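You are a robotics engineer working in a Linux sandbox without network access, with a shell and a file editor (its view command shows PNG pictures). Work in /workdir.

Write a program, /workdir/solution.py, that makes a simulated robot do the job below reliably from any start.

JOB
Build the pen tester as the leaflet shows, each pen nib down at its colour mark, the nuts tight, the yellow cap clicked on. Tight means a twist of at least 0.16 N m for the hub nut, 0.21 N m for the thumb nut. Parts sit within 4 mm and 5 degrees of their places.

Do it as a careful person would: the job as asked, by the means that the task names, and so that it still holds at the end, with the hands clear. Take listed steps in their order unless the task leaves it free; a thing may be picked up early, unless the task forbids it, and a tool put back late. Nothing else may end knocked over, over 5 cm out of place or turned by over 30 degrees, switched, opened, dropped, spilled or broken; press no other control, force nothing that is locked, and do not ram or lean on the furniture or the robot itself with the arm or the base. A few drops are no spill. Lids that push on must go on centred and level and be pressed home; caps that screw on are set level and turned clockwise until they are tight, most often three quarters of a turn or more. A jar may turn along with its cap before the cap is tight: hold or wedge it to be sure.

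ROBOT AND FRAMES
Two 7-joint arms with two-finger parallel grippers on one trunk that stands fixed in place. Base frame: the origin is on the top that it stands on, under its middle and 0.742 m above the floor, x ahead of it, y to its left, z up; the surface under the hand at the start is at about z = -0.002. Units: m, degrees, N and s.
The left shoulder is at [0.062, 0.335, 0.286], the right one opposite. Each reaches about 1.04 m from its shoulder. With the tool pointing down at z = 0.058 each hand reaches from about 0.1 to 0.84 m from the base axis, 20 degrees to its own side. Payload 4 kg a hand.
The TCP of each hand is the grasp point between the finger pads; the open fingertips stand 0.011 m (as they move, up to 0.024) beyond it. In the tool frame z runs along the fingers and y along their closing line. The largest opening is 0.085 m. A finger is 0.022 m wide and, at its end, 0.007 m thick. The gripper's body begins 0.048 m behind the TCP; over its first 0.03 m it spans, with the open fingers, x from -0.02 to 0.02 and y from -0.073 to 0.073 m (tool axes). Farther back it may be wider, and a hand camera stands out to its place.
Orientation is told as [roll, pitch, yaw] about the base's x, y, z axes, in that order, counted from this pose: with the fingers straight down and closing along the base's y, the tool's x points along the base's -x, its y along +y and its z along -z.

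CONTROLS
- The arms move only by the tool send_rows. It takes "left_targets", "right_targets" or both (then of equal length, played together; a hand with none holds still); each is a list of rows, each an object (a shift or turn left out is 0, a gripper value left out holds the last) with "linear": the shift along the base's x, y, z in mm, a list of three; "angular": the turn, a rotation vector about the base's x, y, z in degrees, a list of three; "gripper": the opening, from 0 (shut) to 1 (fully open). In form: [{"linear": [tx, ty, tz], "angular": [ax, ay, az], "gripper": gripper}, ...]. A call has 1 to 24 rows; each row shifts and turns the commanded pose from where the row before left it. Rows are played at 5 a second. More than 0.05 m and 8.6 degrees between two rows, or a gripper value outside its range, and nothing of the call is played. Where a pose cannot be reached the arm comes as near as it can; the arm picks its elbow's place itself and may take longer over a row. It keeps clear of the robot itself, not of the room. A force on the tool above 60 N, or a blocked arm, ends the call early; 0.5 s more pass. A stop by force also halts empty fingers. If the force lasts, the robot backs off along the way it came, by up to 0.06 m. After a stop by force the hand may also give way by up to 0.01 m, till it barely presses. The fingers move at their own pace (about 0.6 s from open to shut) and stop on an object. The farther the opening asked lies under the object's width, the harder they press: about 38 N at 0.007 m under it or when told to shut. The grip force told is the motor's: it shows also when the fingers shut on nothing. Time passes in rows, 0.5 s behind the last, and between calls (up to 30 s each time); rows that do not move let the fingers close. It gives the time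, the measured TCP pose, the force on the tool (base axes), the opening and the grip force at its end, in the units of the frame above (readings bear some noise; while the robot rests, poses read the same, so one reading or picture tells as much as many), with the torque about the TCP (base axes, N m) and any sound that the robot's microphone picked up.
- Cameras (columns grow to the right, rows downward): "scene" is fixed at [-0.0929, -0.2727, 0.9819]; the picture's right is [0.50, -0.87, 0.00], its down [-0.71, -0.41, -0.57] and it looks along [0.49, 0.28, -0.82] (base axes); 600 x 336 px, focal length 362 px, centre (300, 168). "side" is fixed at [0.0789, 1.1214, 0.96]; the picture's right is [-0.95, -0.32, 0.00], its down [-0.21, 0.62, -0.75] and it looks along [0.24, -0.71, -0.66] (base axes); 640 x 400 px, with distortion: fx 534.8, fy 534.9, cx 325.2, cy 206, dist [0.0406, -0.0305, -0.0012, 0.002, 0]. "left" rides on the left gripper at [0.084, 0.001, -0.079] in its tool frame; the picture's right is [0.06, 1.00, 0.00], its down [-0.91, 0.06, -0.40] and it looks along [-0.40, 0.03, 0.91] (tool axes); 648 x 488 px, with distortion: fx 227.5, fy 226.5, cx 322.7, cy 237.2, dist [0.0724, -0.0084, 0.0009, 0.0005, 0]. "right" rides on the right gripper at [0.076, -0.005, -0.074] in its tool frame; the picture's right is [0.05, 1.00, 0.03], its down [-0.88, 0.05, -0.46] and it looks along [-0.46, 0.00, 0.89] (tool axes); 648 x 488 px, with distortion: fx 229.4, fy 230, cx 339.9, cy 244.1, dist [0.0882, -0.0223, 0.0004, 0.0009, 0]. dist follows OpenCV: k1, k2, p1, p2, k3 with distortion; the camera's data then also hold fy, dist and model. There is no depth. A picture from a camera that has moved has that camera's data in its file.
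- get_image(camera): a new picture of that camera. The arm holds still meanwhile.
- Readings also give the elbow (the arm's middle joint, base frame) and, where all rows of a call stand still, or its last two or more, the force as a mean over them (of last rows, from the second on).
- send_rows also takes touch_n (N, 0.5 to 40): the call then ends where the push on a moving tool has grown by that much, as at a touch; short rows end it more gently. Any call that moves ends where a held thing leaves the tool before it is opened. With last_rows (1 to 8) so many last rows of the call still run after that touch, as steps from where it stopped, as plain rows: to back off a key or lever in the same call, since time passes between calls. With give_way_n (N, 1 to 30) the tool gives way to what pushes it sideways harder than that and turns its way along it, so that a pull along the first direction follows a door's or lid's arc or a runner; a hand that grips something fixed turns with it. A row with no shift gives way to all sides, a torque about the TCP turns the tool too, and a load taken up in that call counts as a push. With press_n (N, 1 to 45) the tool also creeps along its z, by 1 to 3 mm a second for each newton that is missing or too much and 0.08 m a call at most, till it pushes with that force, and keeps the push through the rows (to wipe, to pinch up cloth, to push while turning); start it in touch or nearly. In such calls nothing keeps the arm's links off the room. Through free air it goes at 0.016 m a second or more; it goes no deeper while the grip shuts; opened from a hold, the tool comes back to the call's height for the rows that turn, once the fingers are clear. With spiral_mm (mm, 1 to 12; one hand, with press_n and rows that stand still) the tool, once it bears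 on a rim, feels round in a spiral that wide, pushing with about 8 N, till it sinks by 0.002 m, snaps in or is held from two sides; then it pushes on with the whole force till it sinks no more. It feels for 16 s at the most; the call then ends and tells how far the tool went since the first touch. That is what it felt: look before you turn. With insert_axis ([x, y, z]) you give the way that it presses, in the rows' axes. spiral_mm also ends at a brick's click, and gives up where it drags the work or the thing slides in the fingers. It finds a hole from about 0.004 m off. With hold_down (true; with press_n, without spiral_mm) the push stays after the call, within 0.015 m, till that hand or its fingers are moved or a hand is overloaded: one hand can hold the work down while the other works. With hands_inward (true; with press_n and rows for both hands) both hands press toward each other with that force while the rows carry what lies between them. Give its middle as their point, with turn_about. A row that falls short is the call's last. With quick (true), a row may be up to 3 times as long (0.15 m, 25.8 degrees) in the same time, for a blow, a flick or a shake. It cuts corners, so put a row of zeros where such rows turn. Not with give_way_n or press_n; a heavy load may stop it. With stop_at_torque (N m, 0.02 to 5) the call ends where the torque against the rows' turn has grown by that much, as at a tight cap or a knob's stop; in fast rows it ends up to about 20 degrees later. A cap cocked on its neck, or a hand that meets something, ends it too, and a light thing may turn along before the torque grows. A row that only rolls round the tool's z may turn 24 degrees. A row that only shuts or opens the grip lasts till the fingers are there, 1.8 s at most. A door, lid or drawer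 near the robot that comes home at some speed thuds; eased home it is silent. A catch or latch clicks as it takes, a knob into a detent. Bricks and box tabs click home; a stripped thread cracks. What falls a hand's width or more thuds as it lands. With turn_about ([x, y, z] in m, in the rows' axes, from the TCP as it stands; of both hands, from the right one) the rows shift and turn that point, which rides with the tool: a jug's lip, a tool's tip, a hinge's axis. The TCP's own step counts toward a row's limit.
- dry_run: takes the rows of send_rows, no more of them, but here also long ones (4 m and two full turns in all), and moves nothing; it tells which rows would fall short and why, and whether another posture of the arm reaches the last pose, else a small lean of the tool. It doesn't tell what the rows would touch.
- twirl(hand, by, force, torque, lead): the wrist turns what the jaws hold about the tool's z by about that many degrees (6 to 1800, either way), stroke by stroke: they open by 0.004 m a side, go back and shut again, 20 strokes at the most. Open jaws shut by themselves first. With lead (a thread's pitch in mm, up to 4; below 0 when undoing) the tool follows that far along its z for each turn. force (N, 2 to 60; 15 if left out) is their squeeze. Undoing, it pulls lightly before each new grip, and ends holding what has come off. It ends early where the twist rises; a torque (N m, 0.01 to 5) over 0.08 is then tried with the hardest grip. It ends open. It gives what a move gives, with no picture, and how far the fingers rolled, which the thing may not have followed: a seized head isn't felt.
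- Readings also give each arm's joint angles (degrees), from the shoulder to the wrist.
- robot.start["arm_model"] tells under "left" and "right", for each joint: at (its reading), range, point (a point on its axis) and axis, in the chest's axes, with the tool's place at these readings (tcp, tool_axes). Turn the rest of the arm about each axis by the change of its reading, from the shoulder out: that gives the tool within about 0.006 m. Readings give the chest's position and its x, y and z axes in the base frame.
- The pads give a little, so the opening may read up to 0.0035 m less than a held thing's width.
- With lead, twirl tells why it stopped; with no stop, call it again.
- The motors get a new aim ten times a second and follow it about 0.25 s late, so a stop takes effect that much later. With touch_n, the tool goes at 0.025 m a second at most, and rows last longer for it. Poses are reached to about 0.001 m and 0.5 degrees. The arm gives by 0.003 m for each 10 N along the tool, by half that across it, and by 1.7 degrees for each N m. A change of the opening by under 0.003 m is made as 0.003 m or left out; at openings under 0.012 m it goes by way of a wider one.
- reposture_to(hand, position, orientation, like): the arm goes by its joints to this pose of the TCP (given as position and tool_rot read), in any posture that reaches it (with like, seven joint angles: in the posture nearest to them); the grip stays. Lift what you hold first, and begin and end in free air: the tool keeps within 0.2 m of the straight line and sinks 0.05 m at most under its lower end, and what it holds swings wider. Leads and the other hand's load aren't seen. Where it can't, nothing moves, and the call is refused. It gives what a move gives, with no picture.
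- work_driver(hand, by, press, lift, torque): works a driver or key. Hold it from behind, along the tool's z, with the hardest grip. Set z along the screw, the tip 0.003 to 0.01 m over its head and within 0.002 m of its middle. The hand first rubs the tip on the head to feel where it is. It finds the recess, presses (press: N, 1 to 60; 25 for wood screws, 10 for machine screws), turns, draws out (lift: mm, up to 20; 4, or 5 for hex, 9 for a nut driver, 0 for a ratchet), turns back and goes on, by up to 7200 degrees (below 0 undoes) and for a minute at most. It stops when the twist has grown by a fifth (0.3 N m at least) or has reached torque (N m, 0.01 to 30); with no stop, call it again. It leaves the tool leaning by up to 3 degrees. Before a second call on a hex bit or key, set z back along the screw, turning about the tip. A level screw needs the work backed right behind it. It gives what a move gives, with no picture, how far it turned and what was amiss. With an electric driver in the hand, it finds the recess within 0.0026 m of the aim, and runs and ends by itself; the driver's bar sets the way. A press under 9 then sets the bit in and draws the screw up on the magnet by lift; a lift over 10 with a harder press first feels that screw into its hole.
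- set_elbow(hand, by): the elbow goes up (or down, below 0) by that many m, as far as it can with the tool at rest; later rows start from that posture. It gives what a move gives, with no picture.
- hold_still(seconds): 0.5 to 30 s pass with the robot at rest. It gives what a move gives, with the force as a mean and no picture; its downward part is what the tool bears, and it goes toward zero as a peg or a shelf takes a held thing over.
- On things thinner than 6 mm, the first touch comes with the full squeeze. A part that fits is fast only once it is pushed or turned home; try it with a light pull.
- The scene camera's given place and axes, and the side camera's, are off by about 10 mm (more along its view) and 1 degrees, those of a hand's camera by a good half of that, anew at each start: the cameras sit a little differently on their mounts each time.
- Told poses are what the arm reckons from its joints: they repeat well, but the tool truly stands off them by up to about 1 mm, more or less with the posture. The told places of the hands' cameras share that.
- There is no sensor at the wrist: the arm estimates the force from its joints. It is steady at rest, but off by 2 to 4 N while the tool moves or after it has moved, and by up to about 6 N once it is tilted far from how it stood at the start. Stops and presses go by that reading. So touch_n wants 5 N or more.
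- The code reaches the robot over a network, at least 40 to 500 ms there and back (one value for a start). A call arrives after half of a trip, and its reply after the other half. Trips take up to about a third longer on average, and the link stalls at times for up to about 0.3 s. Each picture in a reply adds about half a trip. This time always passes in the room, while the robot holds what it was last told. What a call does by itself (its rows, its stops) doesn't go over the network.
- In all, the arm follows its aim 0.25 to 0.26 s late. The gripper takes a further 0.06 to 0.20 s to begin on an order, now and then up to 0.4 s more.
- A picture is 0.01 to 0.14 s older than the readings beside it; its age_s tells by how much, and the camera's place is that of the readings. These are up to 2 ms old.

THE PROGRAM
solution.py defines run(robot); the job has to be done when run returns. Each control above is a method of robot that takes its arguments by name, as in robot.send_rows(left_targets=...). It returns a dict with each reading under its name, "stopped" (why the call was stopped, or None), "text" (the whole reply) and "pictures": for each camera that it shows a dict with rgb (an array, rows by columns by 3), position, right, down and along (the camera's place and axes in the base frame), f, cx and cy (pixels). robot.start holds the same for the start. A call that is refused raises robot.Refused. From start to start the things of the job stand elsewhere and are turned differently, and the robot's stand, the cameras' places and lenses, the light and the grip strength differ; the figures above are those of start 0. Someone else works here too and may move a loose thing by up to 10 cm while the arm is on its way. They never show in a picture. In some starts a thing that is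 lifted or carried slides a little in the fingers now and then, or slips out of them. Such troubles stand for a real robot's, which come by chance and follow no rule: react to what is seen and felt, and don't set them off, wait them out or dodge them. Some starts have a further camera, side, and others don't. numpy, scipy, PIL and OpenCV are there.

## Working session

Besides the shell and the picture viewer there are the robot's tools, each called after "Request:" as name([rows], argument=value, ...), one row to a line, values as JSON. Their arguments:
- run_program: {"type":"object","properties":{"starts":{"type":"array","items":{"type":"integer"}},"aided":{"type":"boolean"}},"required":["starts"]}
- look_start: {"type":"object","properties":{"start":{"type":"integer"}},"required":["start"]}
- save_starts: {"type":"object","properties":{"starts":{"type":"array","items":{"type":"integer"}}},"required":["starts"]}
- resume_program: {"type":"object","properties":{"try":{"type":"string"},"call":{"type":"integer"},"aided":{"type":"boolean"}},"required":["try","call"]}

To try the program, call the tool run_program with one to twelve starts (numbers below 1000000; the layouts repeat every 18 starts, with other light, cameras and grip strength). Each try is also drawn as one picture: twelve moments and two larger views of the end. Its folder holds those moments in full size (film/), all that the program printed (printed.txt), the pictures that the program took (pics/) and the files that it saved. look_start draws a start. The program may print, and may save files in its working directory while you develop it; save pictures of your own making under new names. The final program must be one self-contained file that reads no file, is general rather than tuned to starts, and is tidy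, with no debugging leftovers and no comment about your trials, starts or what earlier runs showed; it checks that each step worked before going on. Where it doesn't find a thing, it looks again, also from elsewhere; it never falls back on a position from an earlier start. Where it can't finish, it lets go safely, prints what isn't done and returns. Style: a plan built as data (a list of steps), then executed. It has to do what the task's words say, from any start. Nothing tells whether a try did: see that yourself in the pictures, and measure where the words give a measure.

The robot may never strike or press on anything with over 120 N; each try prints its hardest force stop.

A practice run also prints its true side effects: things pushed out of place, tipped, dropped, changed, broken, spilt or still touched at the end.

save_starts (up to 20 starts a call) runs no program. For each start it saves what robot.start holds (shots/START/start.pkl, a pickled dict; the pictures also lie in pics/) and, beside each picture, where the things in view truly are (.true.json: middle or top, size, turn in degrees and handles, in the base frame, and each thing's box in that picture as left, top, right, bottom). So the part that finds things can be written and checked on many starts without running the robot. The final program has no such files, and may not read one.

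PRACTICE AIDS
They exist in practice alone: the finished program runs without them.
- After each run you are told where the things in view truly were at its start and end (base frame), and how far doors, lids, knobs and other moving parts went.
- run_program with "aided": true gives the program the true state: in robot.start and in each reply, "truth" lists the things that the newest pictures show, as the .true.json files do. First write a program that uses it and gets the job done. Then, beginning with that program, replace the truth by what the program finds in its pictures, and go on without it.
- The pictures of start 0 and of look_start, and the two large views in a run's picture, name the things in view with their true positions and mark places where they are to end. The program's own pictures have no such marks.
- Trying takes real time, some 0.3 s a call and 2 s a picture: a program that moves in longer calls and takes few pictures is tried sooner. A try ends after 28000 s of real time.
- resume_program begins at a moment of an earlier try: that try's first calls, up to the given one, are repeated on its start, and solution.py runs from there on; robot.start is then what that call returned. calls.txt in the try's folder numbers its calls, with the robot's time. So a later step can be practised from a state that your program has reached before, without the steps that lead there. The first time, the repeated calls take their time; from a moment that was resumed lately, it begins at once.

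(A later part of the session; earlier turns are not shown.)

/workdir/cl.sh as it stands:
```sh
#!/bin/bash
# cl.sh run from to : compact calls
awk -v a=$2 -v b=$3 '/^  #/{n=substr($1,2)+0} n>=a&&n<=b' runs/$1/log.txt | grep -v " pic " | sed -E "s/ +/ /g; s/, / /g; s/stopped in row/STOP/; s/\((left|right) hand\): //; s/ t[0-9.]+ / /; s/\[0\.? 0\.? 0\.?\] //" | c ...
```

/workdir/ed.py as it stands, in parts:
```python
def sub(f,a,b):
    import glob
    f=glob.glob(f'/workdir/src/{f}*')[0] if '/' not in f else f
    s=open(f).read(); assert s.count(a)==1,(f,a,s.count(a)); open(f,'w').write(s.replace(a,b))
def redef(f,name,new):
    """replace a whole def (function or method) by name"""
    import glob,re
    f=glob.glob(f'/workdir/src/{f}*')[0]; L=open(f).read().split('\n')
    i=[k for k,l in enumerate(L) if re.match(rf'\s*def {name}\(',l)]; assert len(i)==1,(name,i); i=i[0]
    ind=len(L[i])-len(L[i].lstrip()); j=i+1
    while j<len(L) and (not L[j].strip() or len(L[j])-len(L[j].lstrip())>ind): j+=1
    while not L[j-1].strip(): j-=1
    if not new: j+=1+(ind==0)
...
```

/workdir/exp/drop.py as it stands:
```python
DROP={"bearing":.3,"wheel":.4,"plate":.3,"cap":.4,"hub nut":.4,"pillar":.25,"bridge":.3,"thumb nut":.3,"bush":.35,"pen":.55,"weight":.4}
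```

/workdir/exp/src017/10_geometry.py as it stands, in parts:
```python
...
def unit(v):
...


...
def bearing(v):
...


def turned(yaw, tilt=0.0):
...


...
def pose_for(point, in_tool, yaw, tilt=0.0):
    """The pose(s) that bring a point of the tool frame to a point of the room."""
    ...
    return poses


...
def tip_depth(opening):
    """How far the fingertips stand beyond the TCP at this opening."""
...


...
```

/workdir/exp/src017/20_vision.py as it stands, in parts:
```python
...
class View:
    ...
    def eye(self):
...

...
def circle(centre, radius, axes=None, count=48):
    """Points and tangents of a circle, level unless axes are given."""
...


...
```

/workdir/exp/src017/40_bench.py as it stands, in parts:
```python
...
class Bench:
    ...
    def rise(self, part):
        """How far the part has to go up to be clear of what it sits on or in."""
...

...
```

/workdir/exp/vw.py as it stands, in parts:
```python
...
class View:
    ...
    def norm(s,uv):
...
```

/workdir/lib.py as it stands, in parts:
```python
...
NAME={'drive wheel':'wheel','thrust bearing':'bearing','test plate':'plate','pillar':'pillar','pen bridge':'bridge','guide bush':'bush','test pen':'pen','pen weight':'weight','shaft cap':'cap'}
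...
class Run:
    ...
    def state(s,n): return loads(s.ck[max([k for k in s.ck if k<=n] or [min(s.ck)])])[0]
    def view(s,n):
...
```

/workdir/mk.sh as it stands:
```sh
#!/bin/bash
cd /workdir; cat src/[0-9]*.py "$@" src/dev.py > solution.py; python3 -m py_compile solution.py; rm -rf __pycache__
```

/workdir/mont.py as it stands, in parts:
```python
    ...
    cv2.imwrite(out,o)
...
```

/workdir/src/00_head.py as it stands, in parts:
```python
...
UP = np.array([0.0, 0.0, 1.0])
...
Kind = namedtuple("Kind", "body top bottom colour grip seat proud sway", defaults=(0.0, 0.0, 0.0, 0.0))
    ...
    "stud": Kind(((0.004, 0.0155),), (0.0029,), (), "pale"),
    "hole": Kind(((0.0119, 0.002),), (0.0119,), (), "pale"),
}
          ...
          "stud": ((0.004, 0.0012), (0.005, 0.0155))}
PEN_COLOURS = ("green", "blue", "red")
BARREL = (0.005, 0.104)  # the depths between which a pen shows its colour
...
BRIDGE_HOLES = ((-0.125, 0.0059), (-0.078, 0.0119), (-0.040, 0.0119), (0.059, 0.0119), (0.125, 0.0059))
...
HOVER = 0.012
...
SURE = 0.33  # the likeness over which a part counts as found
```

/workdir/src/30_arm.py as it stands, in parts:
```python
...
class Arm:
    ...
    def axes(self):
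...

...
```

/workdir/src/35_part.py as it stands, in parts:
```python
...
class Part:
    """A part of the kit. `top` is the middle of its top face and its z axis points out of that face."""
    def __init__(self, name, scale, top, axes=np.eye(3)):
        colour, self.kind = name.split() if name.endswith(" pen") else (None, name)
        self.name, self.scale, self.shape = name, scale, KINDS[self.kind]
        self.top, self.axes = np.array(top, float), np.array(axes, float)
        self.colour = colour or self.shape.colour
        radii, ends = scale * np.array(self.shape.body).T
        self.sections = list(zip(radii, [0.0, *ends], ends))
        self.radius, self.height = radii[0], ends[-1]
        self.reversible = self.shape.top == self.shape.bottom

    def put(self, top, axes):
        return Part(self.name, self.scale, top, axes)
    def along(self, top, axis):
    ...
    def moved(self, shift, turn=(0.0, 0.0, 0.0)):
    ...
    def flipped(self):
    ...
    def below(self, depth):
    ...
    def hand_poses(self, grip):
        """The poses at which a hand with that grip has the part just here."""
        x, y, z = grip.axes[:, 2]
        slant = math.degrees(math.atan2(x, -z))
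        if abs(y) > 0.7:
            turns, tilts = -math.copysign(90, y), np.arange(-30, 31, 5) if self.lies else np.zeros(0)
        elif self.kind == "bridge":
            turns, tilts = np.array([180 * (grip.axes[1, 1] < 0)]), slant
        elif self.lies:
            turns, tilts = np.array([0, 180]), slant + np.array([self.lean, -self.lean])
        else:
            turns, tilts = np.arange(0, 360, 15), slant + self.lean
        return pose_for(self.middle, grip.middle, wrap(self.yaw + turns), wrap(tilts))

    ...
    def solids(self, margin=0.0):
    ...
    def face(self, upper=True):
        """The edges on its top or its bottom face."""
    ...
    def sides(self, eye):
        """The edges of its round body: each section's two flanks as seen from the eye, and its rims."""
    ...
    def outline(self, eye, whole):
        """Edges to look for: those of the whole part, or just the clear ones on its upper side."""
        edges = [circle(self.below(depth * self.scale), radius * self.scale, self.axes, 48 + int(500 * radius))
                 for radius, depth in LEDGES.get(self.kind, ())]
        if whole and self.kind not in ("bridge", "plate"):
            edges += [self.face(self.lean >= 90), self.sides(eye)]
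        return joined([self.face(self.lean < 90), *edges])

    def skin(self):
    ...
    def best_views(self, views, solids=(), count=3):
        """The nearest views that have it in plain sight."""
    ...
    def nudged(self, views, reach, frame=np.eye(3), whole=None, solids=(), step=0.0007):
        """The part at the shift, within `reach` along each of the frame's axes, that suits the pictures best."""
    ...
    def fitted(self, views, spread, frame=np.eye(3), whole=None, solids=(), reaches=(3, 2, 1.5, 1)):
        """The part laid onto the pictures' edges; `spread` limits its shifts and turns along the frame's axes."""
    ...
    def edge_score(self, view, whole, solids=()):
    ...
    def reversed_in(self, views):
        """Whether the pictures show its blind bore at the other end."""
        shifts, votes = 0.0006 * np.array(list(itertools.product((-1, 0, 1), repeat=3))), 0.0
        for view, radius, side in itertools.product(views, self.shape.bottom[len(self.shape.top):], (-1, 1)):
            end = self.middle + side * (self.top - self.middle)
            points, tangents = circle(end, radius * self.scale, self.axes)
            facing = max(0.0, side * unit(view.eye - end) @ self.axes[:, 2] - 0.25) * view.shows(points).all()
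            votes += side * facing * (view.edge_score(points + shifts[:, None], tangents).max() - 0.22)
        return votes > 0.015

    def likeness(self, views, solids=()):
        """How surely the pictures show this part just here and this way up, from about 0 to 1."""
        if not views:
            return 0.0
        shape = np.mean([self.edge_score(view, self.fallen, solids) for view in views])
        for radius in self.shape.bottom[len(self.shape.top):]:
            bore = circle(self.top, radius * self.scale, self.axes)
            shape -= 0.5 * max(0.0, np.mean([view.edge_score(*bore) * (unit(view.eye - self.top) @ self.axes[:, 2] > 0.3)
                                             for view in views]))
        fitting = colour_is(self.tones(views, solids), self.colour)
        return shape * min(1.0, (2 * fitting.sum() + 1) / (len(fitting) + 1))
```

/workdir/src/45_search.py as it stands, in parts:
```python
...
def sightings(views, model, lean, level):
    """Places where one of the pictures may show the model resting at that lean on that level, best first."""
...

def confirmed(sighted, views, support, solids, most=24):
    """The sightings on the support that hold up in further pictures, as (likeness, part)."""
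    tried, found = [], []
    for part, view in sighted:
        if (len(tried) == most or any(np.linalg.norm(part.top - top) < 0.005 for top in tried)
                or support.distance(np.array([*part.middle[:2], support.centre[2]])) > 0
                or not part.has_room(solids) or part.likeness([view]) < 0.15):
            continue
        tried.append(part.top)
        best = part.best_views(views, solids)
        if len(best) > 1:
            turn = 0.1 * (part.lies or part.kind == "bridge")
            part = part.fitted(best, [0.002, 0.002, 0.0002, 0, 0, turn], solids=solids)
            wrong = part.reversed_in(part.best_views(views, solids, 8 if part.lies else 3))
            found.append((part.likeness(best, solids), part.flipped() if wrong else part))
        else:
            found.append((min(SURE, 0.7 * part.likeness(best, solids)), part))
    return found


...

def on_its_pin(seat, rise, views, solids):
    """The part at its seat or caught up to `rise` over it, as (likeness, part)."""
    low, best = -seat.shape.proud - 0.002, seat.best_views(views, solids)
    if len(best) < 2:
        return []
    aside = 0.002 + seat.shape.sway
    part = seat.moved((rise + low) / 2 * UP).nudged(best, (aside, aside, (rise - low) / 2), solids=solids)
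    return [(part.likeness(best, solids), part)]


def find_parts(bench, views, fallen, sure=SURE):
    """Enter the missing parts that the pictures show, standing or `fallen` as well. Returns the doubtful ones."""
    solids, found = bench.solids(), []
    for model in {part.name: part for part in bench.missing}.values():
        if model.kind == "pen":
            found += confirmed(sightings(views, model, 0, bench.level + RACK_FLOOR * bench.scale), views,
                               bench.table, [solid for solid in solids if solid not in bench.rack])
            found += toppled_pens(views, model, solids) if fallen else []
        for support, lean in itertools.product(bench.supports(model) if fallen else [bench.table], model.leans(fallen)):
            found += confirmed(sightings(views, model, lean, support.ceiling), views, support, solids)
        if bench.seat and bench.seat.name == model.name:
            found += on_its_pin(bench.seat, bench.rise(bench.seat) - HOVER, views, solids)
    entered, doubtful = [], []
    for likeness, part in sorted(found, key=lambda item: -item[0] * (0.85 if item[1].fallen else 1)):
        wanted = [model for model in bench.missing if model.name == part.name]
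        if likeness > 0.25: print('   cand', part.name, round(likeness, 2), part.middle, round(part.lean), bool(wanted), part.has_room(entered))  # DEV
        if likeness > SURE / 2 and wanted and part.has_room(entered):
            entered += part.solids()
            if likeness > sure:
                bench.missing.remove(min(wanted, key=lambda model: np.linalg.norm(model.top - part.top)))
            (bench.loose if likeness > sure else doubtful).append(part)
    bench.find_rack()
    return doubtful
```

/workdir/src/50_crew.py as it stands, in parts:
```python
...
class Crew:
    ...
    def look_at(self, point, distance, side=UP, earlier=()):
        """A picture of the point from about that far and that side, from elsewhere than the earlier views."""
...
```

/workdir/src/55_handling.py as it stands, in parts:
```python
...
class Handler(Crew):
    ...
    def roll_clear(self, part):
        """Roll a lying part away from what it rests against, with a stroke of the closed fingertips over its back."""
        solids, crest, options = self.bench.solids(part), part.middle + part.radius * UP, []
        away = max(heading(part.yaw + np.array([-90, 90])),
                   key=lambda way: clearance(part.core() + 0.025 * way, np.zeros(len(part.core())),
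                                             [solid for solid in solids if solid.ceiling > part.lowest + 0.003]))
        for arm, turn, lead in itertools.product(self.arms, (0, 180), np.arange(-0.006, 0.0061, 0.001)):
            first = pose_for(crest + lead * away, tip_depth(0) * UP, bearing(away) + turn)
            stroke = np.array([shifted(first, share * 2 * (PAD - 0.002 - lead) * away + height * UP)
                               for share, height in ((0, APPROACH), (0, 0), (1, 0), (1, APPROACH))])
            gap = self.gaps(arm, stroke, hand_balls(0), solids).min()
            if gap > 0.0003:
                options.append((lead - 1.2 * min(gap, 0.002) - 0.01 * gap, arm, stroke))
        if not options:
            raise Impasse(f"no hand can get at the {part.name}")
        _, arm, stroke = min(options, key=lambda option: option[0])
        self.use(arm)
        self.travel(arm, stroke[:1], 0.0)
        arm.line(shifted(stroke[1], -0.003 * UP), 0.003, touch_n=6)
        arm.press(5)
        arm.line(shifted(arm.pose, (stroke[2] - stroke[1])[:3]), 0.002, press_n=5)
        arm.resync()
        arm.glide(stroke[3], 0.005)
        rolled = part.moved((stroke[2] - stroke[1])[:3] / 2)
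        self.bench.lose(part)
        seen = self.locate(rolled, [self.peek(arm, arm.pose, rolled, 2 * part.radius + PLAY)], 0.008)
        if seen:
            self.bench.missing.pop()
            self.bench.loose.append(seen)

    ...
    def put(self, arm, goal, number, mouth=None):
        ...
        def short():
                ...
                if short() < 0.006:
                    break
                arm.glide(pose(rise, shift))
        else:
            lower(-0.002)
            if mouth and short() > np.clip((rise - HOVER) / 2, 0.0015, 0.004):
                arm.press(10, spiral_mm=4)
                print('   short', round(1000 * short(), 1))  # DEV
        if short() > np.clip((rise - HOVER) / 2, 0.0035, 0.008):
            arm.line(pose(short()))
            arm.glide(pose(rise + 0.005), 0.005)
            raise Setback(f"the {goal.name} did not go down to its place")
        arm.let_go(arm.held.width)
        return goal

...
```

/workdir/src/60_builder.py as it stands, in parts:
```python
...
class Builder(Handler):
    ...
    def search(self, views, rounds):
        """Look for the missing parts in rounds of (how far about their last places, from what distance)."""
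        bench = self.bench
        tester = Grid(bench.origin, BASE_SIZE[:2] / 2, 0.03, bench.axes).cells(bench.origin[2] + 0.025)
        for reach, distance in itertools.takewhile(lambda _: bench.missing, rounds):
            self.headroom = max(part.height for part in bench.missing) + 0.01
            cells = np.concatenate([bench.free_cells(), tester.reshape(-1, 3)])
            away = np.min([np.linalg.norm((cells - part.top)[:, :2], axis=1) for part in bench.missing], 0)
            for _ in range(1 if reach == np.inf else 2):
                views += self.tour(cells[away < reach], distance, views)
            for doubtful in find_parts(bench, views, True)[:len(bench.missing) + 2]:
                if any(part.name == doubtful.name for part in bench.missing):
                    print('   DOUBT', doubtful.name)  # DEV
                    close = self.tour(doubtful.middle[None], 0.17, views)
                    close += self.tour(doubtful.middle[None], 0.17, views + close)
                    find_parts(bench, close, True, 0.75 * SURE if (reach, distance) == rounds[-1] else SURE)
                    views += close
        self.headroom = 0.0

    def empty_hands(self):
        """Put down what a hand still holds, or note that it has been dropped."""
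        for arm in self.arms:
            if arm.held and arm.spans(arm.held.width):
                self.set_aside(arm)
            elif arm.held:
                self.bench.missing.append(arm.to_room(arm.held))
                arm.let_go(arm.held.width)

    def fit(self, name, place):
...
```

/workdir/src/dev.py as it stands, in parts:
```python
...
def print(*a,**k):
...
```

View /workdir/view/a.png

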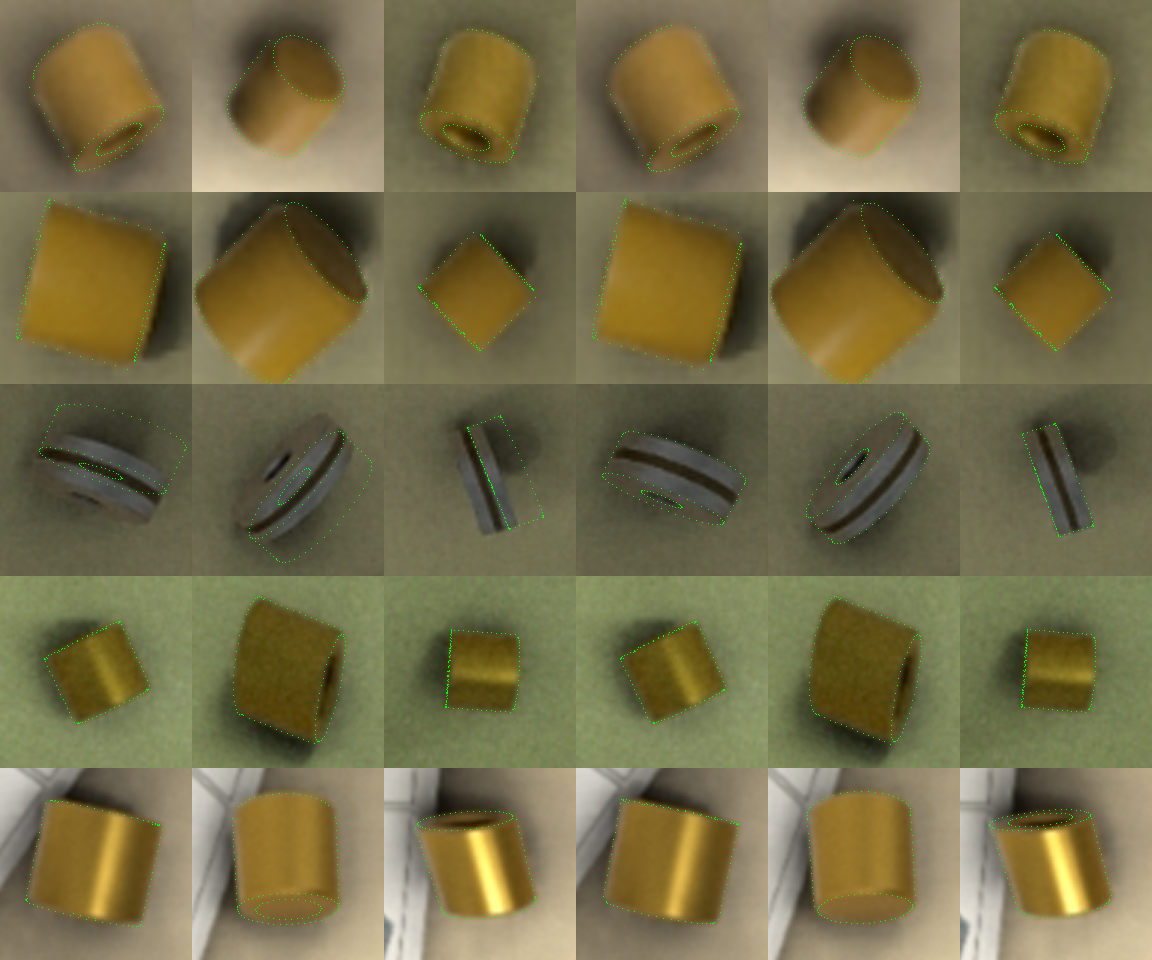

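```bash
cd /workdir && cat > p6.py <<'E'
from ed import *
sub('00','''    "hole": Kind(''','''    "hub": Kind(((0.016, 0.002),), (0.0157, 0.0059), (), "pale"),
    "hole": Kind(''')
sub('00','''PEN_COLOURS =''','''# The depths of lines that run round a part's side.
BANDS = {"bearing": (0.0046, 0.0074)}
PEN_COLOURS =''')
sub('35','''            edges += [self.face(self.lean >= 90), self.sides(eye)]
''','''            edges += [self.face(self.lean >= 90), self.sides(eye)]
            edges += [circle(self.below(depth * self.scale), self.radius, self.axes) for depth in BANDS.get(self.kind, ())]
''')
sub('35','''        self.reversible = self.shape.top == self.shape.bottom
''','''        self.reversible = self.shape.top == self.shape.bottom
        self.blind_bore = scale * np.array(self.shape.bottom[len(self.shape.top):])
''')
sub('35','''itertools.product(views, self.shape.bottom[len(self.shape.top):], (-1, 1))''','''itertools.product(views, self.blind_bore, (-1, 1))''')
sub('35','''circle(end, radius * self.scale, self.axes)''','''circle(end, radius, self.axes)''')
sub('35','''        for radius in self.shape.bottom[len(self.shape.top):]:
            bore = circle(self.top, radius * self.scale, self.axes)''','''        for radius in self.blind_bore:
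            bore = circle(self.top, radius, self.axes)''')
sub('35','''        slant = math.degrees(math.atan2(x, -z))
''','''        slant, pitch = np.degrees([math.atan2(x, -z), math.atan2(-self.axes[2, 0], self.axes[2, 2])])
''')
sub('35','''            turns, tilts = np.array([180 * (grip.axes[1, 1] < 0)]), slant
        elif self.lies:
            turns, tilts = np.array([0, 180]), slant + np.array([self.lean, -self.lean])''','''            turns, tilts = np.array([180 * (grip.axes[1, 1] < 0)]), slant + pitch * np.sign(grip.axes[1, 1])
        elif 3 < self.lean < 177:
            turns, tilts = np.array([0, 180]), slant + np.array([pitch, -pitch])''')
sub('45','''def confirmed(sighted, views, support, solids, most=24):
    """The sightings on the support that hold up in further pictures, as (likeness, part)."""''','''def confirmed(sighted, views, support, solids, most=24, rise=0.0002):
    """The sightings over the support that hold up in further pictures, as (likeness, part)."""''')
sub('45','[0.002, 0.002, 0.0002, 0, 0, turn]','[0.002, 0.002, rise, 0, 0, turn]')
sub('45','''def on_its_pin(''','''def propped_up(views, model, bench, solids):
    """The plate or the bridge leaning on something, from its hub or its holes at any height, as (likeness, part)."""
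    views = sorted(views, key=lambda view: np.linalg.norm(view.eye - model.top))[:10]
    ring, seen, rings = Part("hub" if model.kind == "plate" else "hole", model.scale, model.top), [], []
    for level in bench.level + np.arange(0.01, 0.14, 0.008):
        seen += confirmed(sightings(views, ring, 0, level)[:80], views, bench.table, solids, 8, 0.004)
    for likeness, part in sorted(seen, key=lambda item: -item[0]):
        if likeness > SURE / 2 and all(np.linalg.norm(part.top - top) > 0.008 for top in rings):
            rings.append(part.top)
    ticks, guesses, found = np.radians(np.arange(-36, 37, 3)), [], []
    if model.kind == "plate":
        guesses = [[model.put(top, np.eye(3)).moved(0, (x, y, 0)) for x in ticks for y in ticks] for top in rings[:4]]
    else:
        holes = itertools.combinations([x * model.scale for x, _ in BRIDGE_HOLES[1:4]], 2)
        for (first, second), (a, b) in itertools.product(holes, itertools.permutations(rings[:16], 2)):
            if abs(np.linalg.norm(b - a) - second + first) < 0.003:
                way = unit(b - a)
                bridge = model.put(a - first * way, turned(bearing(way), -math.degrees(math.asin(way[2]))))
                guesses.append([bridge.moved(0, roll * way) for roll in ticks])
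    for parts in guesses:
        best = parts[len(parts) // 2].best_views(views, solids, 4)
        if len(best) > 1:
            part = max(parts, key=lambda part: sum(view.edge_score(*part.outline(view.eye, False)) for view in best))
            part = part.fitted(best, [0.002] * 3 + [0.05] * 3, solids=solids, reaches=(5, 3, 2, 1.5, 1))
            found.append((part.likeness(best, solids),
                          part.along(part.top, part.axes[:, 2]) if model.kind == "plate" else part))
    return found


def on_its_pin(''')
sub('45','''            found += on_its_pin(bench.seat, bench.rise(bench.seat) - HOVER, views, solids)
''','''            found += on_its_pin(bench.seat, bench.rise(bench.seat) - HOVER, views, solids)
        plain = any(likeness > 1.5 * SURE and part.name == model.name for likeness, part in found)
        if fallen and not plain and model.kind in ("plate", "bridge"):
            found += propped_up(views, model, bench, solids)
''')
sub('45','(0.85 if item[1].fallen else 1)','(0.85 if item[1].lean > 150 else 1)')
sub('45','''            if likeness > sure:
                bench.missing.remove(min(wanted, key=lambda model: np.linalg.norm(model.top - part.top)))
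            (bench.loose if likeness > sure else doubtful).append(part)
''','''            if likeness > min(sure, 0.82 * SURE if part.lies else SURE):
                bench.missing.remove(min(wanted, key=lambda model: np.linalg.norm(model.top - part.top)))
                bench.loose.append(part)
            else:
                doubtful.append(part)
''')
sub('60','''                    views += close
        self.headroom = 0.0
''','''                    views += close
        self.headroom = 0.0
        bench.loose = [self.right_way_round(part) if part.lies and len(part.blind_bore) else part for part in bench.loose]

    def right_way_round(self, part):
        """Look at both ends of a lying part to see which one has the bore."""
        views = []
        for side in (-1, 1):
            with contextlib.suppress(Setback):
                views.append(self.look_at(part.middle, 0.17, UP + 1.2 * side * part.axes[:, 2]))
        return part.flipped() if part.reversed_in(views) else part
''')
sub('55','''        if short() > np.clip((rise - HOVER) / 2, 0.0035, 0.008):''','''        if mouth and short() > np.clip((rise - HOVER) / 2, 0.0035, 0.008):''')
sub('55','''        solids, crest, options = self.bench.solids(part), part.middle + part.radius * UP, []
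''','''        solids, length, options = self.bench.solids(part), part.sections[0][2], []
''')
sub('55','''        for arm, turn, lead in itertools.product(self.arms, (0, 180), np.arange(-0.006, 0.0061, 0.001)):
            first = pose_for(crest + lead * away, tip_depth(0) * UP, bearing(away) + turn)
''','''        for arm, turn, off, lead in itertools.product(self.arms, (0, 180), (0, -0.3, 0.3), np.linspace(-0.006, 0.006, 13)):
            crest = part.below((0.55 + off) * length) + part.radius * UP
            first = pose_for(crest + lead * away, tip_depth(0) * UP, bearing(away) + turn)
''')
sub('55','''lead - 1.2 * min(gap, 0.002) - 0.01 * gap''','''lead + 0.01 * abs(off) - 1.2 * min(gap, 0.002) - 0.01 * gap''')
E
python3 p6.py && python3 t8.py && cat > tmp.py <<'E'
from lib import *
for d,n0,n1,kind in (('018_start41',158,172,'plate'),('018_start50',170,186,'plate'),('018_start57',303,313,'bridge'),('017_start48',398,410,'bridge')):
    R=Run(d); b=R.state(n0+1); B=b.bench; V=R.views(n0,n1)
    t=[t for v in V for t in v.truth or [] if NAME.get(t['name'])==kind]; t=t[0] if t else {'centre':V[0].eye*[1,1,.5],'tilt':None}
    m=Part(kind,B.scale,np.array(t['centre'])+0.05); t0=time.time()
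    f=sorted(propped_up(V,m,B,B.solids()),key=lambda x:-x[0])
    print(d,len(V),t['centre'],t['tilt'],[(round(float(l),2),p.middle,round(p.lean)) for l,p in f[:3]],round(time.time()-t0))
E
python3 tmp.py
```

```text
018_start51 cap [ 0.157 -0.335  0.005] [(0.29, 0, -94), (0.2, 1, 1), (0.13, 7, 34), (0.12, 2, -2)]
   best 0.29 -96 [0.25, 0.35, 0.33] 0.9642857142857143
018_start54 cap [0.196 0.1   0.006] [(0.32, 1, -43), (0.3, 1, -43), (0.22, 2, -133)]
   best 0.32 -43 [0.36, 0.38, 0.28] 0.9107142857142857
018_start45 bearing [ 0.188 -0.052  0.016] [(0.25, 1, -246), (0.23, 4, -248), (0.21, 5, -251), (0.18, 9, -246)]
   best 0.32 -69 [0.28, 0.34, 0.33] 0.9795918367346939
018_start54 weight [ 0.279 -0.145  0.012] [(0.36, 1, -257)]
   best 0.36 -258 [0.34, 0.41, 0.34] 1.0
018_start51 weight [ 0.48  -0.227  0.009] [(0.37, 1, -77), (0.32, 2, 13), (0.0, 472, 50), (-0.0, 427, 48)]
   best 0.4 -256 [0.44, 0.42, 0.34] 1.0
018_start41 5 [0.242, 0.311, 0.032] 13 [(0.7, array([0.2425, 0.3111, 0.0321]), 13), (0.24, array([0.3104, 0.089 , 0.0377]), 10)] 9
018_start50 7 [0.219, 0.053, 0.13] 0 [(0.55, array([0.1675, 0.0606, 0.0274]), 14), (0.33, array([0.4159, 0.1334, 0.0158]), 6)] 9
018_start57 3 [0.166, 0.01, 0.003] 0 [(0.69, array([0.1663, 0.0094, 0.0018]), 1), (0.69, array([0.1663, 0.0094, 0.0018]), 1), (0.69, array([0.1663, 0.0094, 0.0018]), 1)] 7
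017_start48 5 [ 0.1474 -0.0078  0.1226] None [(0.65, array([ 0.1521, -0.0117,  0.0034]), 0), (0.65, array([ 0.1521, -0.0117,  0.0034]), 0), (0.65, array([ 0.1521, -0.0117,  0.0034]), 0)] 10
```

```bash
cd /workdir && python3 - <<'E'
from ed import *
sub('45','''            part = part.fitted(best, [0.002, 0.002, rise''','''            part = part.nudged(best, (0.003, 0.003, 0), solids=solids) if part.lies else part
            part = part.fitted(best, [0.002, 0.002, rise''')
E
python3 t8.py | grep -v best; ./cl.sh 018_start51 1622 1633 170 | grep -v "^ #.*reposture" | tail -12; sed -i 's/"bridge":.3/"bridge":.55/; s/"plate":.3/"plate":.45/' exp/drop.py; ./mk.sh exp/drop.py
```

```text
018_start51 cap [ 0.157 -0.335  0.005] [(0.29, 0, -94), (0.2, 1, 0), (0.18, 1, 0), (0.13, 7, 34)]
018_start54 cap [0.196 0.1   0.006] [(0.32, 1, -43), (0.3, 1, -43), (0.22, 2, -133)]
018_start45 bearing [ 0.188 -0.052  0.016] [(0.32, 1, -250), (0.32, 1, -250), (0.24, 8, -250), (0.21, 5, -251)]
018_start54 weight [ 0.279 -0.145  0.012] [(0.36, 1, -257)]
018_start51 weight [ 0.48  -0.227  0.009] [(0.37, 1, -77), (0.32, 2, 13), (0.0, 472, 50), (-0.0, 427, 48)]
 #1624 r 5 [-11.3 -79.7 -29.9] -> [0.3012 -0.1441 0.258] [-0.1 1.1 81.5] F[-0.9 0.4 0.4] M0.19 w0.0144 g20.9 q[34 4 -4 112 1 65 -138] 
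 grip ('TRUE' [-0.8 0.5 -0.3] 0)
 #1626 r 2 [ 0. 0. -7.] -> [0.3018 -0.1444 0.2506] [0.0 1.3 81.5] F[-0.8 0.9 0.7] M0.4 w0.0144 g20.3 q[34 4 -4 113 1 63 -138] 
 #1627 r 21 [ -0.5 0.7 -79.6] {'touch_n': 8} -> [0.3011 -0.1431 0.172] [-0.2 0.8 81.6] F[-0.3 0.4 0.2] M0.29 w0.0144 g20.8 q[35 11 -4 123 2 47 -139] 
 short -1.0
 #1628 r 1 [24.7] -> [0.3013 -0.1428 0.1709] [-0.2 0.8 81.6] F[-0.3 -0.4 -0.2] M0.31 w0.0244 g0.0 q[35 11 -4 123 2 46 -139] 
 #1629 r 4 [ 0.1 0.6 40. ] -> [0.3008 -0.1426 0.2112] [-0.2 0.8 81.6] F[-0.5 1.3 -0.6] M0.08 w0.0244 g0.1 q[34 7 -4 118 2 55 -138] 
 #1631 r 5 [11.7 79.1 5. ] -> [0.3125 -0.0633 0.2158] [0.3 0.9 81.6] F[-0.5 -0.1 -0.2] M0.25 w0.0244 g0.1 q[41 15 -7 107 2 59 -147] 
 locate red pen [-0.3 0.9 -0.1] 0.14
fit red pen at the red mark: the red pen does not sit at its place
===== Step(action='fit' part='red pen' place='red mark') try 1 call 1632
 #1633 r 6 [-16.6 41.8 -17.5] [85.0] -> [0.2965 -0.0216 0.1988] [0.0 15.1 89.8] F[0.5 0.9 1.3] M0.39 w0.0853 g0.1 q[53 27 -8 95 11 72 -156] 
```

Request:
run_program(starts=[55,56,58,59,61,62,65,68], aided=true)

```text
start 55: the program ran to its end; ended at 2167 s after 927 calls; force stops 0; side effects: none; picture: runs/019_start55/film.png
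truly, at the start (base frame, m): drive wheel middle [0.363, 0.503, 0.01], turned -149.0 degrees; thrust bearing middle [0.307, 0.066, 0.003], turned -165.0 degrees; test plate middle [0.222, 0.506, 0.009], turned 26.0 degrees; pillar middle [0.238, -0.166, 0.034], turned -133.0 degrees; pillar middle [0.595, -0.049, 0.034], turned -169.0 degrees; pen bridge middle [0.125, 0.096, 0.003], turned -96.0 degrees; guide bush middle [0.194, 0.711, 0.014], turned 60.0 degrees; test pen middle [0.418, 0.582, 0.07], turned -88.0 degrees; pen weight middle [0.182, 0.289, 0.009], turned 97.0 degrees; guide bush middle [0.601, -0.116, 0.014], turned -75.0 degrees; test pen middle [0.419, 0.528, 0.07], turned -88.0 degrees; pen weight middle [0.249, 0.051, 0.009], turned -81.0 degrees; guide bush middle [0.466, -0.236, 0.014], turned 149.0 degrees; test pen middle [0.416, 0.636, 0.07], turned -88.0 degrees; pen weight middle [0.388, -0.073, 0.009], turned -83.0 degrees; shaft cap middle [0.119, -0.129, 0.005], turned 93.0 degrees
truly, at the end (base frame, m): drive wheel middle [0.244, 0.174, 0.045], turned -13.0 degrees; thrust bearing middle [0.311, 0.261, 0.038], turned -119.0 degrees; test plate middle [0.311, 0.261, 0.055], turned -28.0 degrees; pillar middle [0.315, 0.138, 0.069], turned -87.0 degrees; pillar middle [0.308, 0.384, 0.069], turned -46.0 degrees; pen bridge middle [0.31, 0.261, 0.112], turned -88.0 degrees; guide bush middle [0.312, 0.203, 0.111], turned -59.0 degrees; test pen middle [0.418, 0.582, 0.07], turned -88.0 degrees; pen weight middle [0.31, 0.205, 0.183], turned 69.0 degrees; guide bush middle [0.761, -0.157, 0.009], turned 126.0 degrees; test pen middle [0.309, 0.301, 0.117], turned -117.0 degrees; pen weight middle [0.308, 0.301, 0.183], turned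 -81.0 degrees; guide bush middle [0.309, 0.3, 0.111], turned -163.0 degrees; test pen middle [0.312, 0.203, 0.117], turned -140.0 degrees; pen weight middle [0.388, -0.073, 0.009], turned -83.0 degrees; shaft cap middle [0.244, 0.175, 0.067], turned 94.0 degrees
#830 fit bush at the red mark: the bush was not found
BUILT
real 2059 cpu 468

start 56: the program ran to its end; ended at 2503 s after 1041 calls; force stops 0; side effects: tester nut on the floor; picture: runs/019_start56/film.png
truly, at the start (base frame, m): drive wheel middle [0.461, 0.003, 0.012], turned -7.0 degrees; thrust bearing middle [0.427, -0.138, 0.005], turned 96.0 degrees; test plate middle [0.111, 0.517, 0.011], turned -120.0 degrees; pillar middle [0.34, 0.105, 0.038], turned -3.0 degrees; pillar middle [0.44, 0.154, 0.038], turned -34.0 degrees; pen bridge middle [0.206, 0.005, 0.005], turned -98.0 degrees; guide bush middle [0.322, -0.083, 0.016], turned -111.0 degrees; test pen middle [0.468, 0.623, 0.078], turned -94.0 degrees; pen weight middle [0.178, 0.236, 0.011], turned 39.0 degrees; guide bush middle [0.572, 0.632, 0.016], turned -80.0 degrees; test pen middle [0.467, 0.563, 0.078], turned -94.0 degrees; pen weight middle [0.323, 0.554, 0.011], turned -17.0 degrees; guide bush middle [0.454, 0.842, 0.016], turned 123.0 degrees; test pen middle [0.472, 0.682, 0.078], turned -94.0 degrees; pen weight middle [0.103, -0.037, 0.011], turned 28.0 degrees; shaft cap middle [0.335, 0.044, 0.007], turned -107.0 degrees
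truly, at the end (base frame, m): drive wheel middle [0.248, 0.226, 0.05], turned -69.0 degrees; thrust bearing middle [0.33, 0.313, 0.042], turned -175.0 degrees; test plate middle [0.331, 0.312, 0.062], turned 71.0 degrees; pillar middle [0.341, 0.446, 0.076], turned 39.0 degrees; pillar middle [0.32, 0.178, 0.076], turned -49.0 degrees; pen bridge middle [0.33, 0.312, 0.123], turned -94.0 degrees; guide bush middle [0.333, 0.356, 0.122], turned -57.0 degrees; test pen middle [0.349, 0.515, 0.007], turned -95.0 degrees; pen weight middle [0.324, 0.247, 0.201], turned 5.0 degrees; guide bush middle [0.325, 0.249, 0.122], turned -131.0 degrees; test pen middle [0.333, 0.356, 0.129], turned -112.0 degrees; pen weight middle [0.333, 0.358, 0.201], turned -17.0 degrees; guide bush middle [0.336, 0.396, 0.122], turned 103.0 degrees; test pen middle [0.325, 0.248, 0.129], turned -142.0 degrees; pen weight middle [0.103, -0.037, 0.011], turned 28.0 degrees; shaft cap middle [0.248, 0.226, 0.074], turned -97.0 degrees
#337 fit hub nut at the spindle: the hub nut does not sit at its place
#587 fit thumb nut at the left stud: the thumb nut is no longer where it was
#864 fit thumb nut at the right stud: the thumb nut was not found
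#983 fit red pen at the red mark: no hand can get at the red pen
BUILT
real 2116 cpu 409

start 58: the program ran to its end; ended at 2776 s after 1127 calls; force stops 0; side effects: none; picture: runs/019_start58/film.png
truly, at the start (base frame, m): drive wheel middle [0.552, 0.447, 0.009], turned 89.0 degrees; thrust bearing middle [0.558, -0.219, 0.002], turned 138.0 degrees; test plate middle [0.113, 0.174, 0.008], turned -74.0 degrees; pillar middle [0.484, -0.093, 0.033], turned 80.0 degrees; pillar middle [0.527, -0.497, 0.033], turned -168.0 degrees; pen bridge middle [0.317, -0.334, 0.002], turned -81.0 degrees; guide bush middle [0.482, -0.397, 0.013], turned 162.0 degrees; test pen middle [0.405, 0.321, 0.069], turned -79.0 degrees; pen weight middle [0.176, -0.235, 0.008], turned -138.0 degrees; guide bush middle [0.136, 0.378, 0.013], turned 45.0 degrees; test pen middle [0.415, 0.268, 0.069], turned -79.0 degrees; pen weight middle [0.659, -0.364, 0.008], turned 146.0 degrees; guide bush middle [0.543, -0.321, 0.013], turned -55.0 degrees; test pen middle [0.394, 0.373, 0.069], turned -79.0 degrees; pen weight middle [0.243, 0.27, 0.008], turned 95.0 degrees; shaft cap middle [0.45, -0.242, 0.004], turned 157.0 degrees
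truly, at the end (base frame, m): drive wheel middle [0.303, -0.11, 0.043], turned 12.0 degrees; thrust bearing middle [0.354, -0.014, 0.037], turned 158.0 degrees; test plate middle [0.354, -0.014, 0.054], turned -138.0 degrees; pillar middle [0.33, 0.105, 0.067], turned -96.0 degrees; pillar middle [0.378, -0.134, 0.067], turned 113.0 degrees; pen bridge middle [0.354, -0.015, 0.11], turned -79.0 degrees; guide bush middle [0.365, -0.071, 0.109], turned -156.0 degrees; test pen middle [0.405, 0.321, 0.069], turned -79.0 degrees; pen weight middle [0.367, -0.073, 0.18], turned -125.0 degrees; guide bush middle [0.347, 0.023, 0.109], turned 42.0 degrees; test pen middle [0.347, 0.023, 0.115], turned -143.0 degrees; pen weight middle [0.659, -0.364, 0.008], turned 146.0 degrees; guide bush middle [0.452, 0.249, 0.01], turned 149.0 degrees; test pen middle [0.366, -0.072, 0.115], turned 173.0 degrees; pen weight middle [0.347, 0.023, 0.181], turned 91.0 degrees; shaft cap middle [0.304, -0.11, 0.066], turned 168.0 degrees
#424 fit bridge at the spindle: the bridge is no longer where it was
#515 fit thumb nut at the right stud: the thumb nut did not come up
#705 fit bush at the green mark: the bush is no longer where it was
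#1029 fit bush at the red mark: the bush was not found
BUILT
real 2513 cpu 590

start 59: the program ran to its end; ended at 3698 s after 1489 calls; force stops 0; side effects: none; picture: runs/019_start59/film.png
truly, at the start (base frame, m): drive wheel middle [0.045, -0.098, 0.013], turned 20.0 degrees; thrust bearing middle [0.362, -0.127, 0.006], turned 1.0 degrees; test plate middle [0.244, 0.419, 0.012], turned -53.0 degrees; pillar middle [0.465, -0.176, 0.038], turned 146.0 degrees; pillar middle [0.412, -0.333, 0.038], turned -152.0 degrees; pen bridge middle [0.197, -0.263, 0.006], turned -85.0 degrees; guide bush middle [-0.001, 0.459, 0.017], turned -16.0 degrees; test pen middle [0.393, 0.415, 0.076], turned -85.0 degrees; pen weight middle [0.222, 0.554, 0.012], turned 88.0 degrees; guide bush middle [0.448, 0.029, 0.017], turned 100.0 degrees; test pen middle [0.398, 0.358, 0.076], turned -85.0 degrees; pen weight middle [0.327, -0.235, 0.012], turned 117.0 degrees; guide bush middle [0.153, 0.146, 0.017], turned -125.0 degrees; test pen middle [0.388, 0.472, 0.076], turned -85.0 degrees; pen weight middle [0.128, 0.217, 0.012], turned -48.0 degrees; shaft cap middle [0.267, -0.217, 0.008], turned -99.0 degrees
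truly, at the end (base frame, m): 
#245 fit cap at the shaft: the cap is no longer where it was
#254 fit cap at the shaft: the cap is no longer where it was
#268 fit cap at the shaft: the cap is no longer where it was
#281 fit cap at the shaft: the cap is no longer where it was
#561 fit thumb nut at the right stud: no hand can get at the thumb nut
#706 fit bush at the red mark: the bush did not go down to its place
#983 fit red pen at the red mark: the red pen is no longer where it was
#1223 fit weight at the blue mark: the fingers did not get hold of the weight
#1283 fit weight at the blue mark: the arm was stopped on its way
#1293 fit weight at the blue mark: the arm was stopped on its way
#1405 fit weight at the red mark: the weight did not go down to its place
#1419 fit weight at the red mark: the weight is no longer where it was
#1434 fit weight at the red mark: the weight is no longer where it was
#1447 fit weight at the red mark: the weight is no longer where it was
#1461 fit weight at the red mark: the weight is no longer where it was
#1475 fit weight at the red mark: the weight is no longer where it was
BUILT
real 3188 cpu 680

start 61: the program ran to its end; ended at 2589 s after 1216 calls; force stops 0; side effects: tester weight was dropped, not set down; tester pillar was dropped, not set down; tester weight was dropped, not set down; picture: runs/019_start61/film.png
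truly, at the start (base frame, m): drive wheel middle [0.468, 0.088, 0.013], turned 165.0 degrees; thrust bearing middle [0.206, -0.445, 0.005], turned -178.0 degrees; test plate middle [0.26, 0.309, 0.012], turned 93.0 degrees; pillar middle [0.516, -0.18, 0.038], turned 33.0 degrees; pillar middle [0.426, -0.202, 0.038], turned -30.0 degrees; pen bridge middle [0.095, -0.205, 0.005], turned -12.0 degrees; guide bush middle [0.461, 0.161, 0.017], turned 136.0 degrees; test pen middle [0.447, 0.354, 0.076], turned -92.0 degrees; pen weight middle [0.581, 0.382, 0.012], turned -114.0 degrees; guide bush middle [0.08, 0.509, 0.017], turned -129.0 degrees; test pen middle [0.445, 0.296, 0.076], turned -92.0 degrees; pen weight middle [0.464, -0.099, 0.012], turned 49.0 degrees; guide bush middle [0.105, 0.017, 0.017], turned -124.0 degrees; test pen middle [0.449, 0.411, 0.076], turned -92.0 degrees; pen weight middle [0.426, -0.454, 0.012], turned 159.0 degrees; shaft cap middle [0.402, -0.303, 0.007], turned 154.0 degrees
truly, at the end (base frame, m): drive wheel middle [0.248, -0.049, 0.049], turned 103.0 degrees; thrust bearing middle [0.324, 0.038, 0.042], turned 119.0 degrees; test plate middle [0.324, 0.039, 0.061], turned 31.0 degrees; pillar middle [0.319, -0.092, 0.075], turned -68.0 degrees; pillar middle [0.327, 0.169, 0.075], turned -61.0 degrees; pen bridge middle [0.324, 0.038, 0.12], turned -92.0 degrees; guide bush middle [0.325, 0.08, 0.119], turned 93.0 degrees; test pen middle [0.327, 0.119, 0.126], turned -123.0 degrees; pen weight middle [0.328, 0.119, 0.195], turned -1.0 degrees; test pen middle [0.325, 0.079, 0.126], turned -140.0 degrees; pen weight middle [0.319, -0.024, 0.195], turned 31.0 degrees; guide bush middle [0.322, -0.023, 0.119],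 turned -81.0 degrees; test pen middle [0.321, -0.023, 0.126], turned -170.0 degrees; pen weight middle [0.325, 0.077, 0.195], turned -70.0 degrees; shaft cap middle [0.248, -0.049, 0.073], turned -148.0 degrees; hub nut middle [0.323, 0.039, 0.089], turned 106.0 degrees
#290 fit pillar at the right stud: the fingers did not get hold of the pillar
#667 fit bush at the blue mark: the fingers did not get hold of the bush
#679 fit bush at the blue mark: the fingers did not get hold of the bush
#691 fit bush at the blue mark: the fingers did not get hold of the bush
#872 fit blue pen at the blue mark: the blue pen did not go down to its place
#960 fit weight at the green mark: the weight is no longer where it was
#1141 fit weight at the red mark: the weight is no longer where it was
BUILT
real 2285 cpu 387

start 62: the program ran to its end; ended at 2405 s after 1037 calls; force stops 0; side effects: tester pen red on the floor; picture: runs/019_start62/film.png
truly, at the start (base frame, m): drive wheel middle [0.172, 0.766, 0.008], turned -82.0 degrees; thrust bearing middle [0.495, 0.062, 0.001], turned -91.0 degrees; test plate middle [0.095, 0.584, 0.007], turned -142.0 degrees; pillar middle [0.319, -0.04, 0.033], turned -81.0 degrees; pillar middle [0.399, -0.147, 0.033], turned 150.0 degrees; pen bridge middle [0.22, -0.019, 0.001], turned -79.0 degrees; guide bush middle [0.287, 0.65, 0.012], turned -166.0 degrees; test pen middle [0.364, 0.633, 0.07], turned -84.0 degrees; pen weight middle [0.253, 0.098, 0.007], turned 93.0 degrees; guide bush middle [0.292, 0.488, 0.012], turned 163.0 degrees; test pen middle [0.373, 0.577, 0.07], turned -84.0 degrees; pen weight middle [0.167, 0.16, 0.007], turned -164.0 degrees; guide bush middle [0.06, -0.07, 0.012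], turned -142.0 degrees; test pen middle [0.358, 0.689, 0.07], turned -84.0 degrees; pen weight middle [0.358, 0.078, 0.007], turned -124.0 degrees; shaft cap middle [0.118, -0.013, 0.003], turned 54.0 degrees
truly, at the end (base frame, m): 
#177 fit plate at the spindle: the plate is no longer where it was
#527 fit bush at the blue mark: the bush is no longer where it was
#976 fit red pen at the red mark: the red pen was not found
BUILT
real 1992 cpu 332

start 65: the program ran to its end; ended at 2325 s after 1107 calls; force stops 0; side effects: none; picture: runs/019_start65/film.png
truly, at the start (base frame, m): drive wheel middle [0.175, -0.184, 0.009], turned 165.0 degrees; thrust bearing middle [0.208, -0.55, 0.002], turned -46.0 degrees; test plate middle [0.176, 0.131, 0.008], turned -88.0 degrees; pillar middle [0.617, -0.396, 0.035], turned -64.0 degrees; pillar middle [0.369, -0.641, 0.035], turned 135.0 degrees; pen bridge middle [0.283, -0.505, 0.002], turned -81.0 degrees; guide bush middle [0.347, -0.362, 0.013], turned 119.0 degrees; test pen middle [0.425, 0.17, 0.074], turned -82.0 degrees; pen weight middle [0.468, -0.525, 0.008], turned 39.0 degrees; guide bush middle [0.125, -0.036, 0.013], turned 10.0 degrees; test pen middle [0.432, 0.112, 0.074], turned -82.0 degrees; pen weight middle [0.169, -0.293, 0.008], turned -28.0 degrees; guide bush middle [0.308, 0.327, 0.013], turned -91.0 degrees; test pen middle [0.417, 0.228, 0.074], turned -82.0 degrees; pen weight middle [0.343, 0.07, 0.008], turned 3.0 degrees; shaft cap middle [0.403, -0.341, 0.004], turned -29.0 degrees
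truly, at the end (base frame, m): drive wheel middle [0.288, -0.262, 0.046], turned -174.0 degrees; test plate middle [0.351, -0.161, 0.058], turned -94.0 degrees; pillar middle [0.334, -0.03, 0.073], turned -53.0 degrees; pillar middle [0.368, -0.293, 0.073], turned -9.0 degrees; pen bridge middle [0.351, -0.161, 0.119], turned -82.0 degrees; guide bush middle [0.359, -0.224, 0.118], turned 100.0 degrees; test pen middle [0.339, -0.079, 0.125], turned -119.0 degrees; pen weight middle [0.338, -0.079, 0.196], turned 46.0 degrees; guide bush middle [0.345, -0.119, 0.118], turned -1.0 degrees; test pen middle [0.346, -0.118, 0.125], turned -175.0 degrees; pen weight middle [0.347, -0.117, 0.196], turned -14.0 degrees; guide bush middle [0.34, -0.079, 0.118], turned -129.0 degrees; test pen middle [0.358, -0.224, 0.125], turned 179.0 degrees; pen weight middle [0.356, -0.224, 0.196], turned -78.0 degrees; shaft cap middle [0.289, -0.262, 0.071], turned 37.0 degrees; hub nut middle [0.351, -0.162, 0.089], turned -116.0 degrees
#495 fit thumb nut at the right stud: the thumb nut did not come up
#621 fit thumb nut at the right stud: the thumb nut did not come up
#763 fit bush at the red mark: the bush is no longer where it was
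solution.py:998: RuntimeWarning: Mean of empty slice.
  if unit(view.eye - self.middle)[2] > 0.4 and view.shows(spots).mean() > 0.6
  ret = ret.dtype.type(ret / rcount)
BUILT
real 2100 cpu 334

start 68: the program ran to its end; ended at 1813 s after 875 calls; force stops 0; side effects: none; picture: runs/019_start68/film.png
truly, at the start (base frame, m): drive wheel middle [0.415, 0.199, 0.009], turned -13.0 degrees; thrust bearing middle [0.474, -0.104, 0.003], turned 141.0 degrees; test plate middle [0.09, 0.163, 0.008], turned 98.0 degrees; pillar middle [0.347, -0.386, 0.033], turned -54.0 degrees; pillar middle [0.378, -0.278, 0.033], turned 103.0 degrees; pen bridge middle [0.185, -0.08, 0.003], turned -84.0 degrees; guide bush middle [0.303, 0.578, 0.013], turned 133.0 degrees; test pen middle [0.383, 0.425, 0.067], turned -82.0 degrees; pen weight middle [0.347, -0.203, 0.008], turned 108.0 degrees; guide bush middle [0.416, 0.133, 0.013], turned -145.0 degrees; test pen middle [0.39, 0.374, 0.067], turned -82.0 degrees; pen weight middle [0.401, -0.056, 0.008], turned 70.0 degrees; guide bush middle [0.187, -0.315, 0.013], turned 113.0 degrees; test pen middle [0.376, 0.477, 0.067], turned -82.0 degrees; pen weight middle [0.174, 0.358, 0.008], turned -144.0 degrees; shaft cap middle [0.49, -0.175, 0.005], turned -173.0 degrees
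truly, at the end (base frame, m): drive wheel middle [0.257, 0.003, 0.042], turned -95.0 degrees; thrust bearing middle [0.311, 0.093, 0.036], turned -167.0 degrees; test plate middle [0.311, 0.093, 0.053], turned 46.0 degrees; pillar middle [0.327, -0.024, 0.066], turned 60.0 degrees; pillar middle [0.295, 0.21, 0.066], turned -158.0 degrees; pen bridge middle [0.311, 0.093, 0.107], turned -82.0 degrees; guide bush middle [0.302, 0.166, 0.106], turned 80.0 degrees; test pen middle [0.302, 0.166, 0.112], turned -22.0 degrees; pen weight middle [0.305, 0.129, 0.175], turned -169.0 degrees; guide bush middle [0.319, 0.037, 0.106], turned -96.0 degrees; test pen middle [0.306, 0.13, 0.112], turned 70.0 degrees; pen weight middle [0.302, 0.166, 0.175], turned 70.0 degrees; guide bush middle [0.306, 0.13, 0.106], turned 121.0 degrees; test pen middle [0.318, 0.037, 0.112], turned -125.0 degrees; pen weight middle [0.318, 0.035, 0.175], turned -151.0 degrees; shaft cap middle [0.257, 0.003, 0.064], turned -150.0 degrees
solution.py:998: RuntimeWarning: Mean of empty slice.
  if unit(view.eye - self.middle)[2] > 0.4 and view.shows(spots).mean() > 0.6
  ret = ret.dtype.type(ret / rcount)
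#805 fit weight at the red mark: the weight is no longer where it was
#827 fit weight at the red mark: the weight has its bore at the other end
BUILT
real 1643 cpu 262
```

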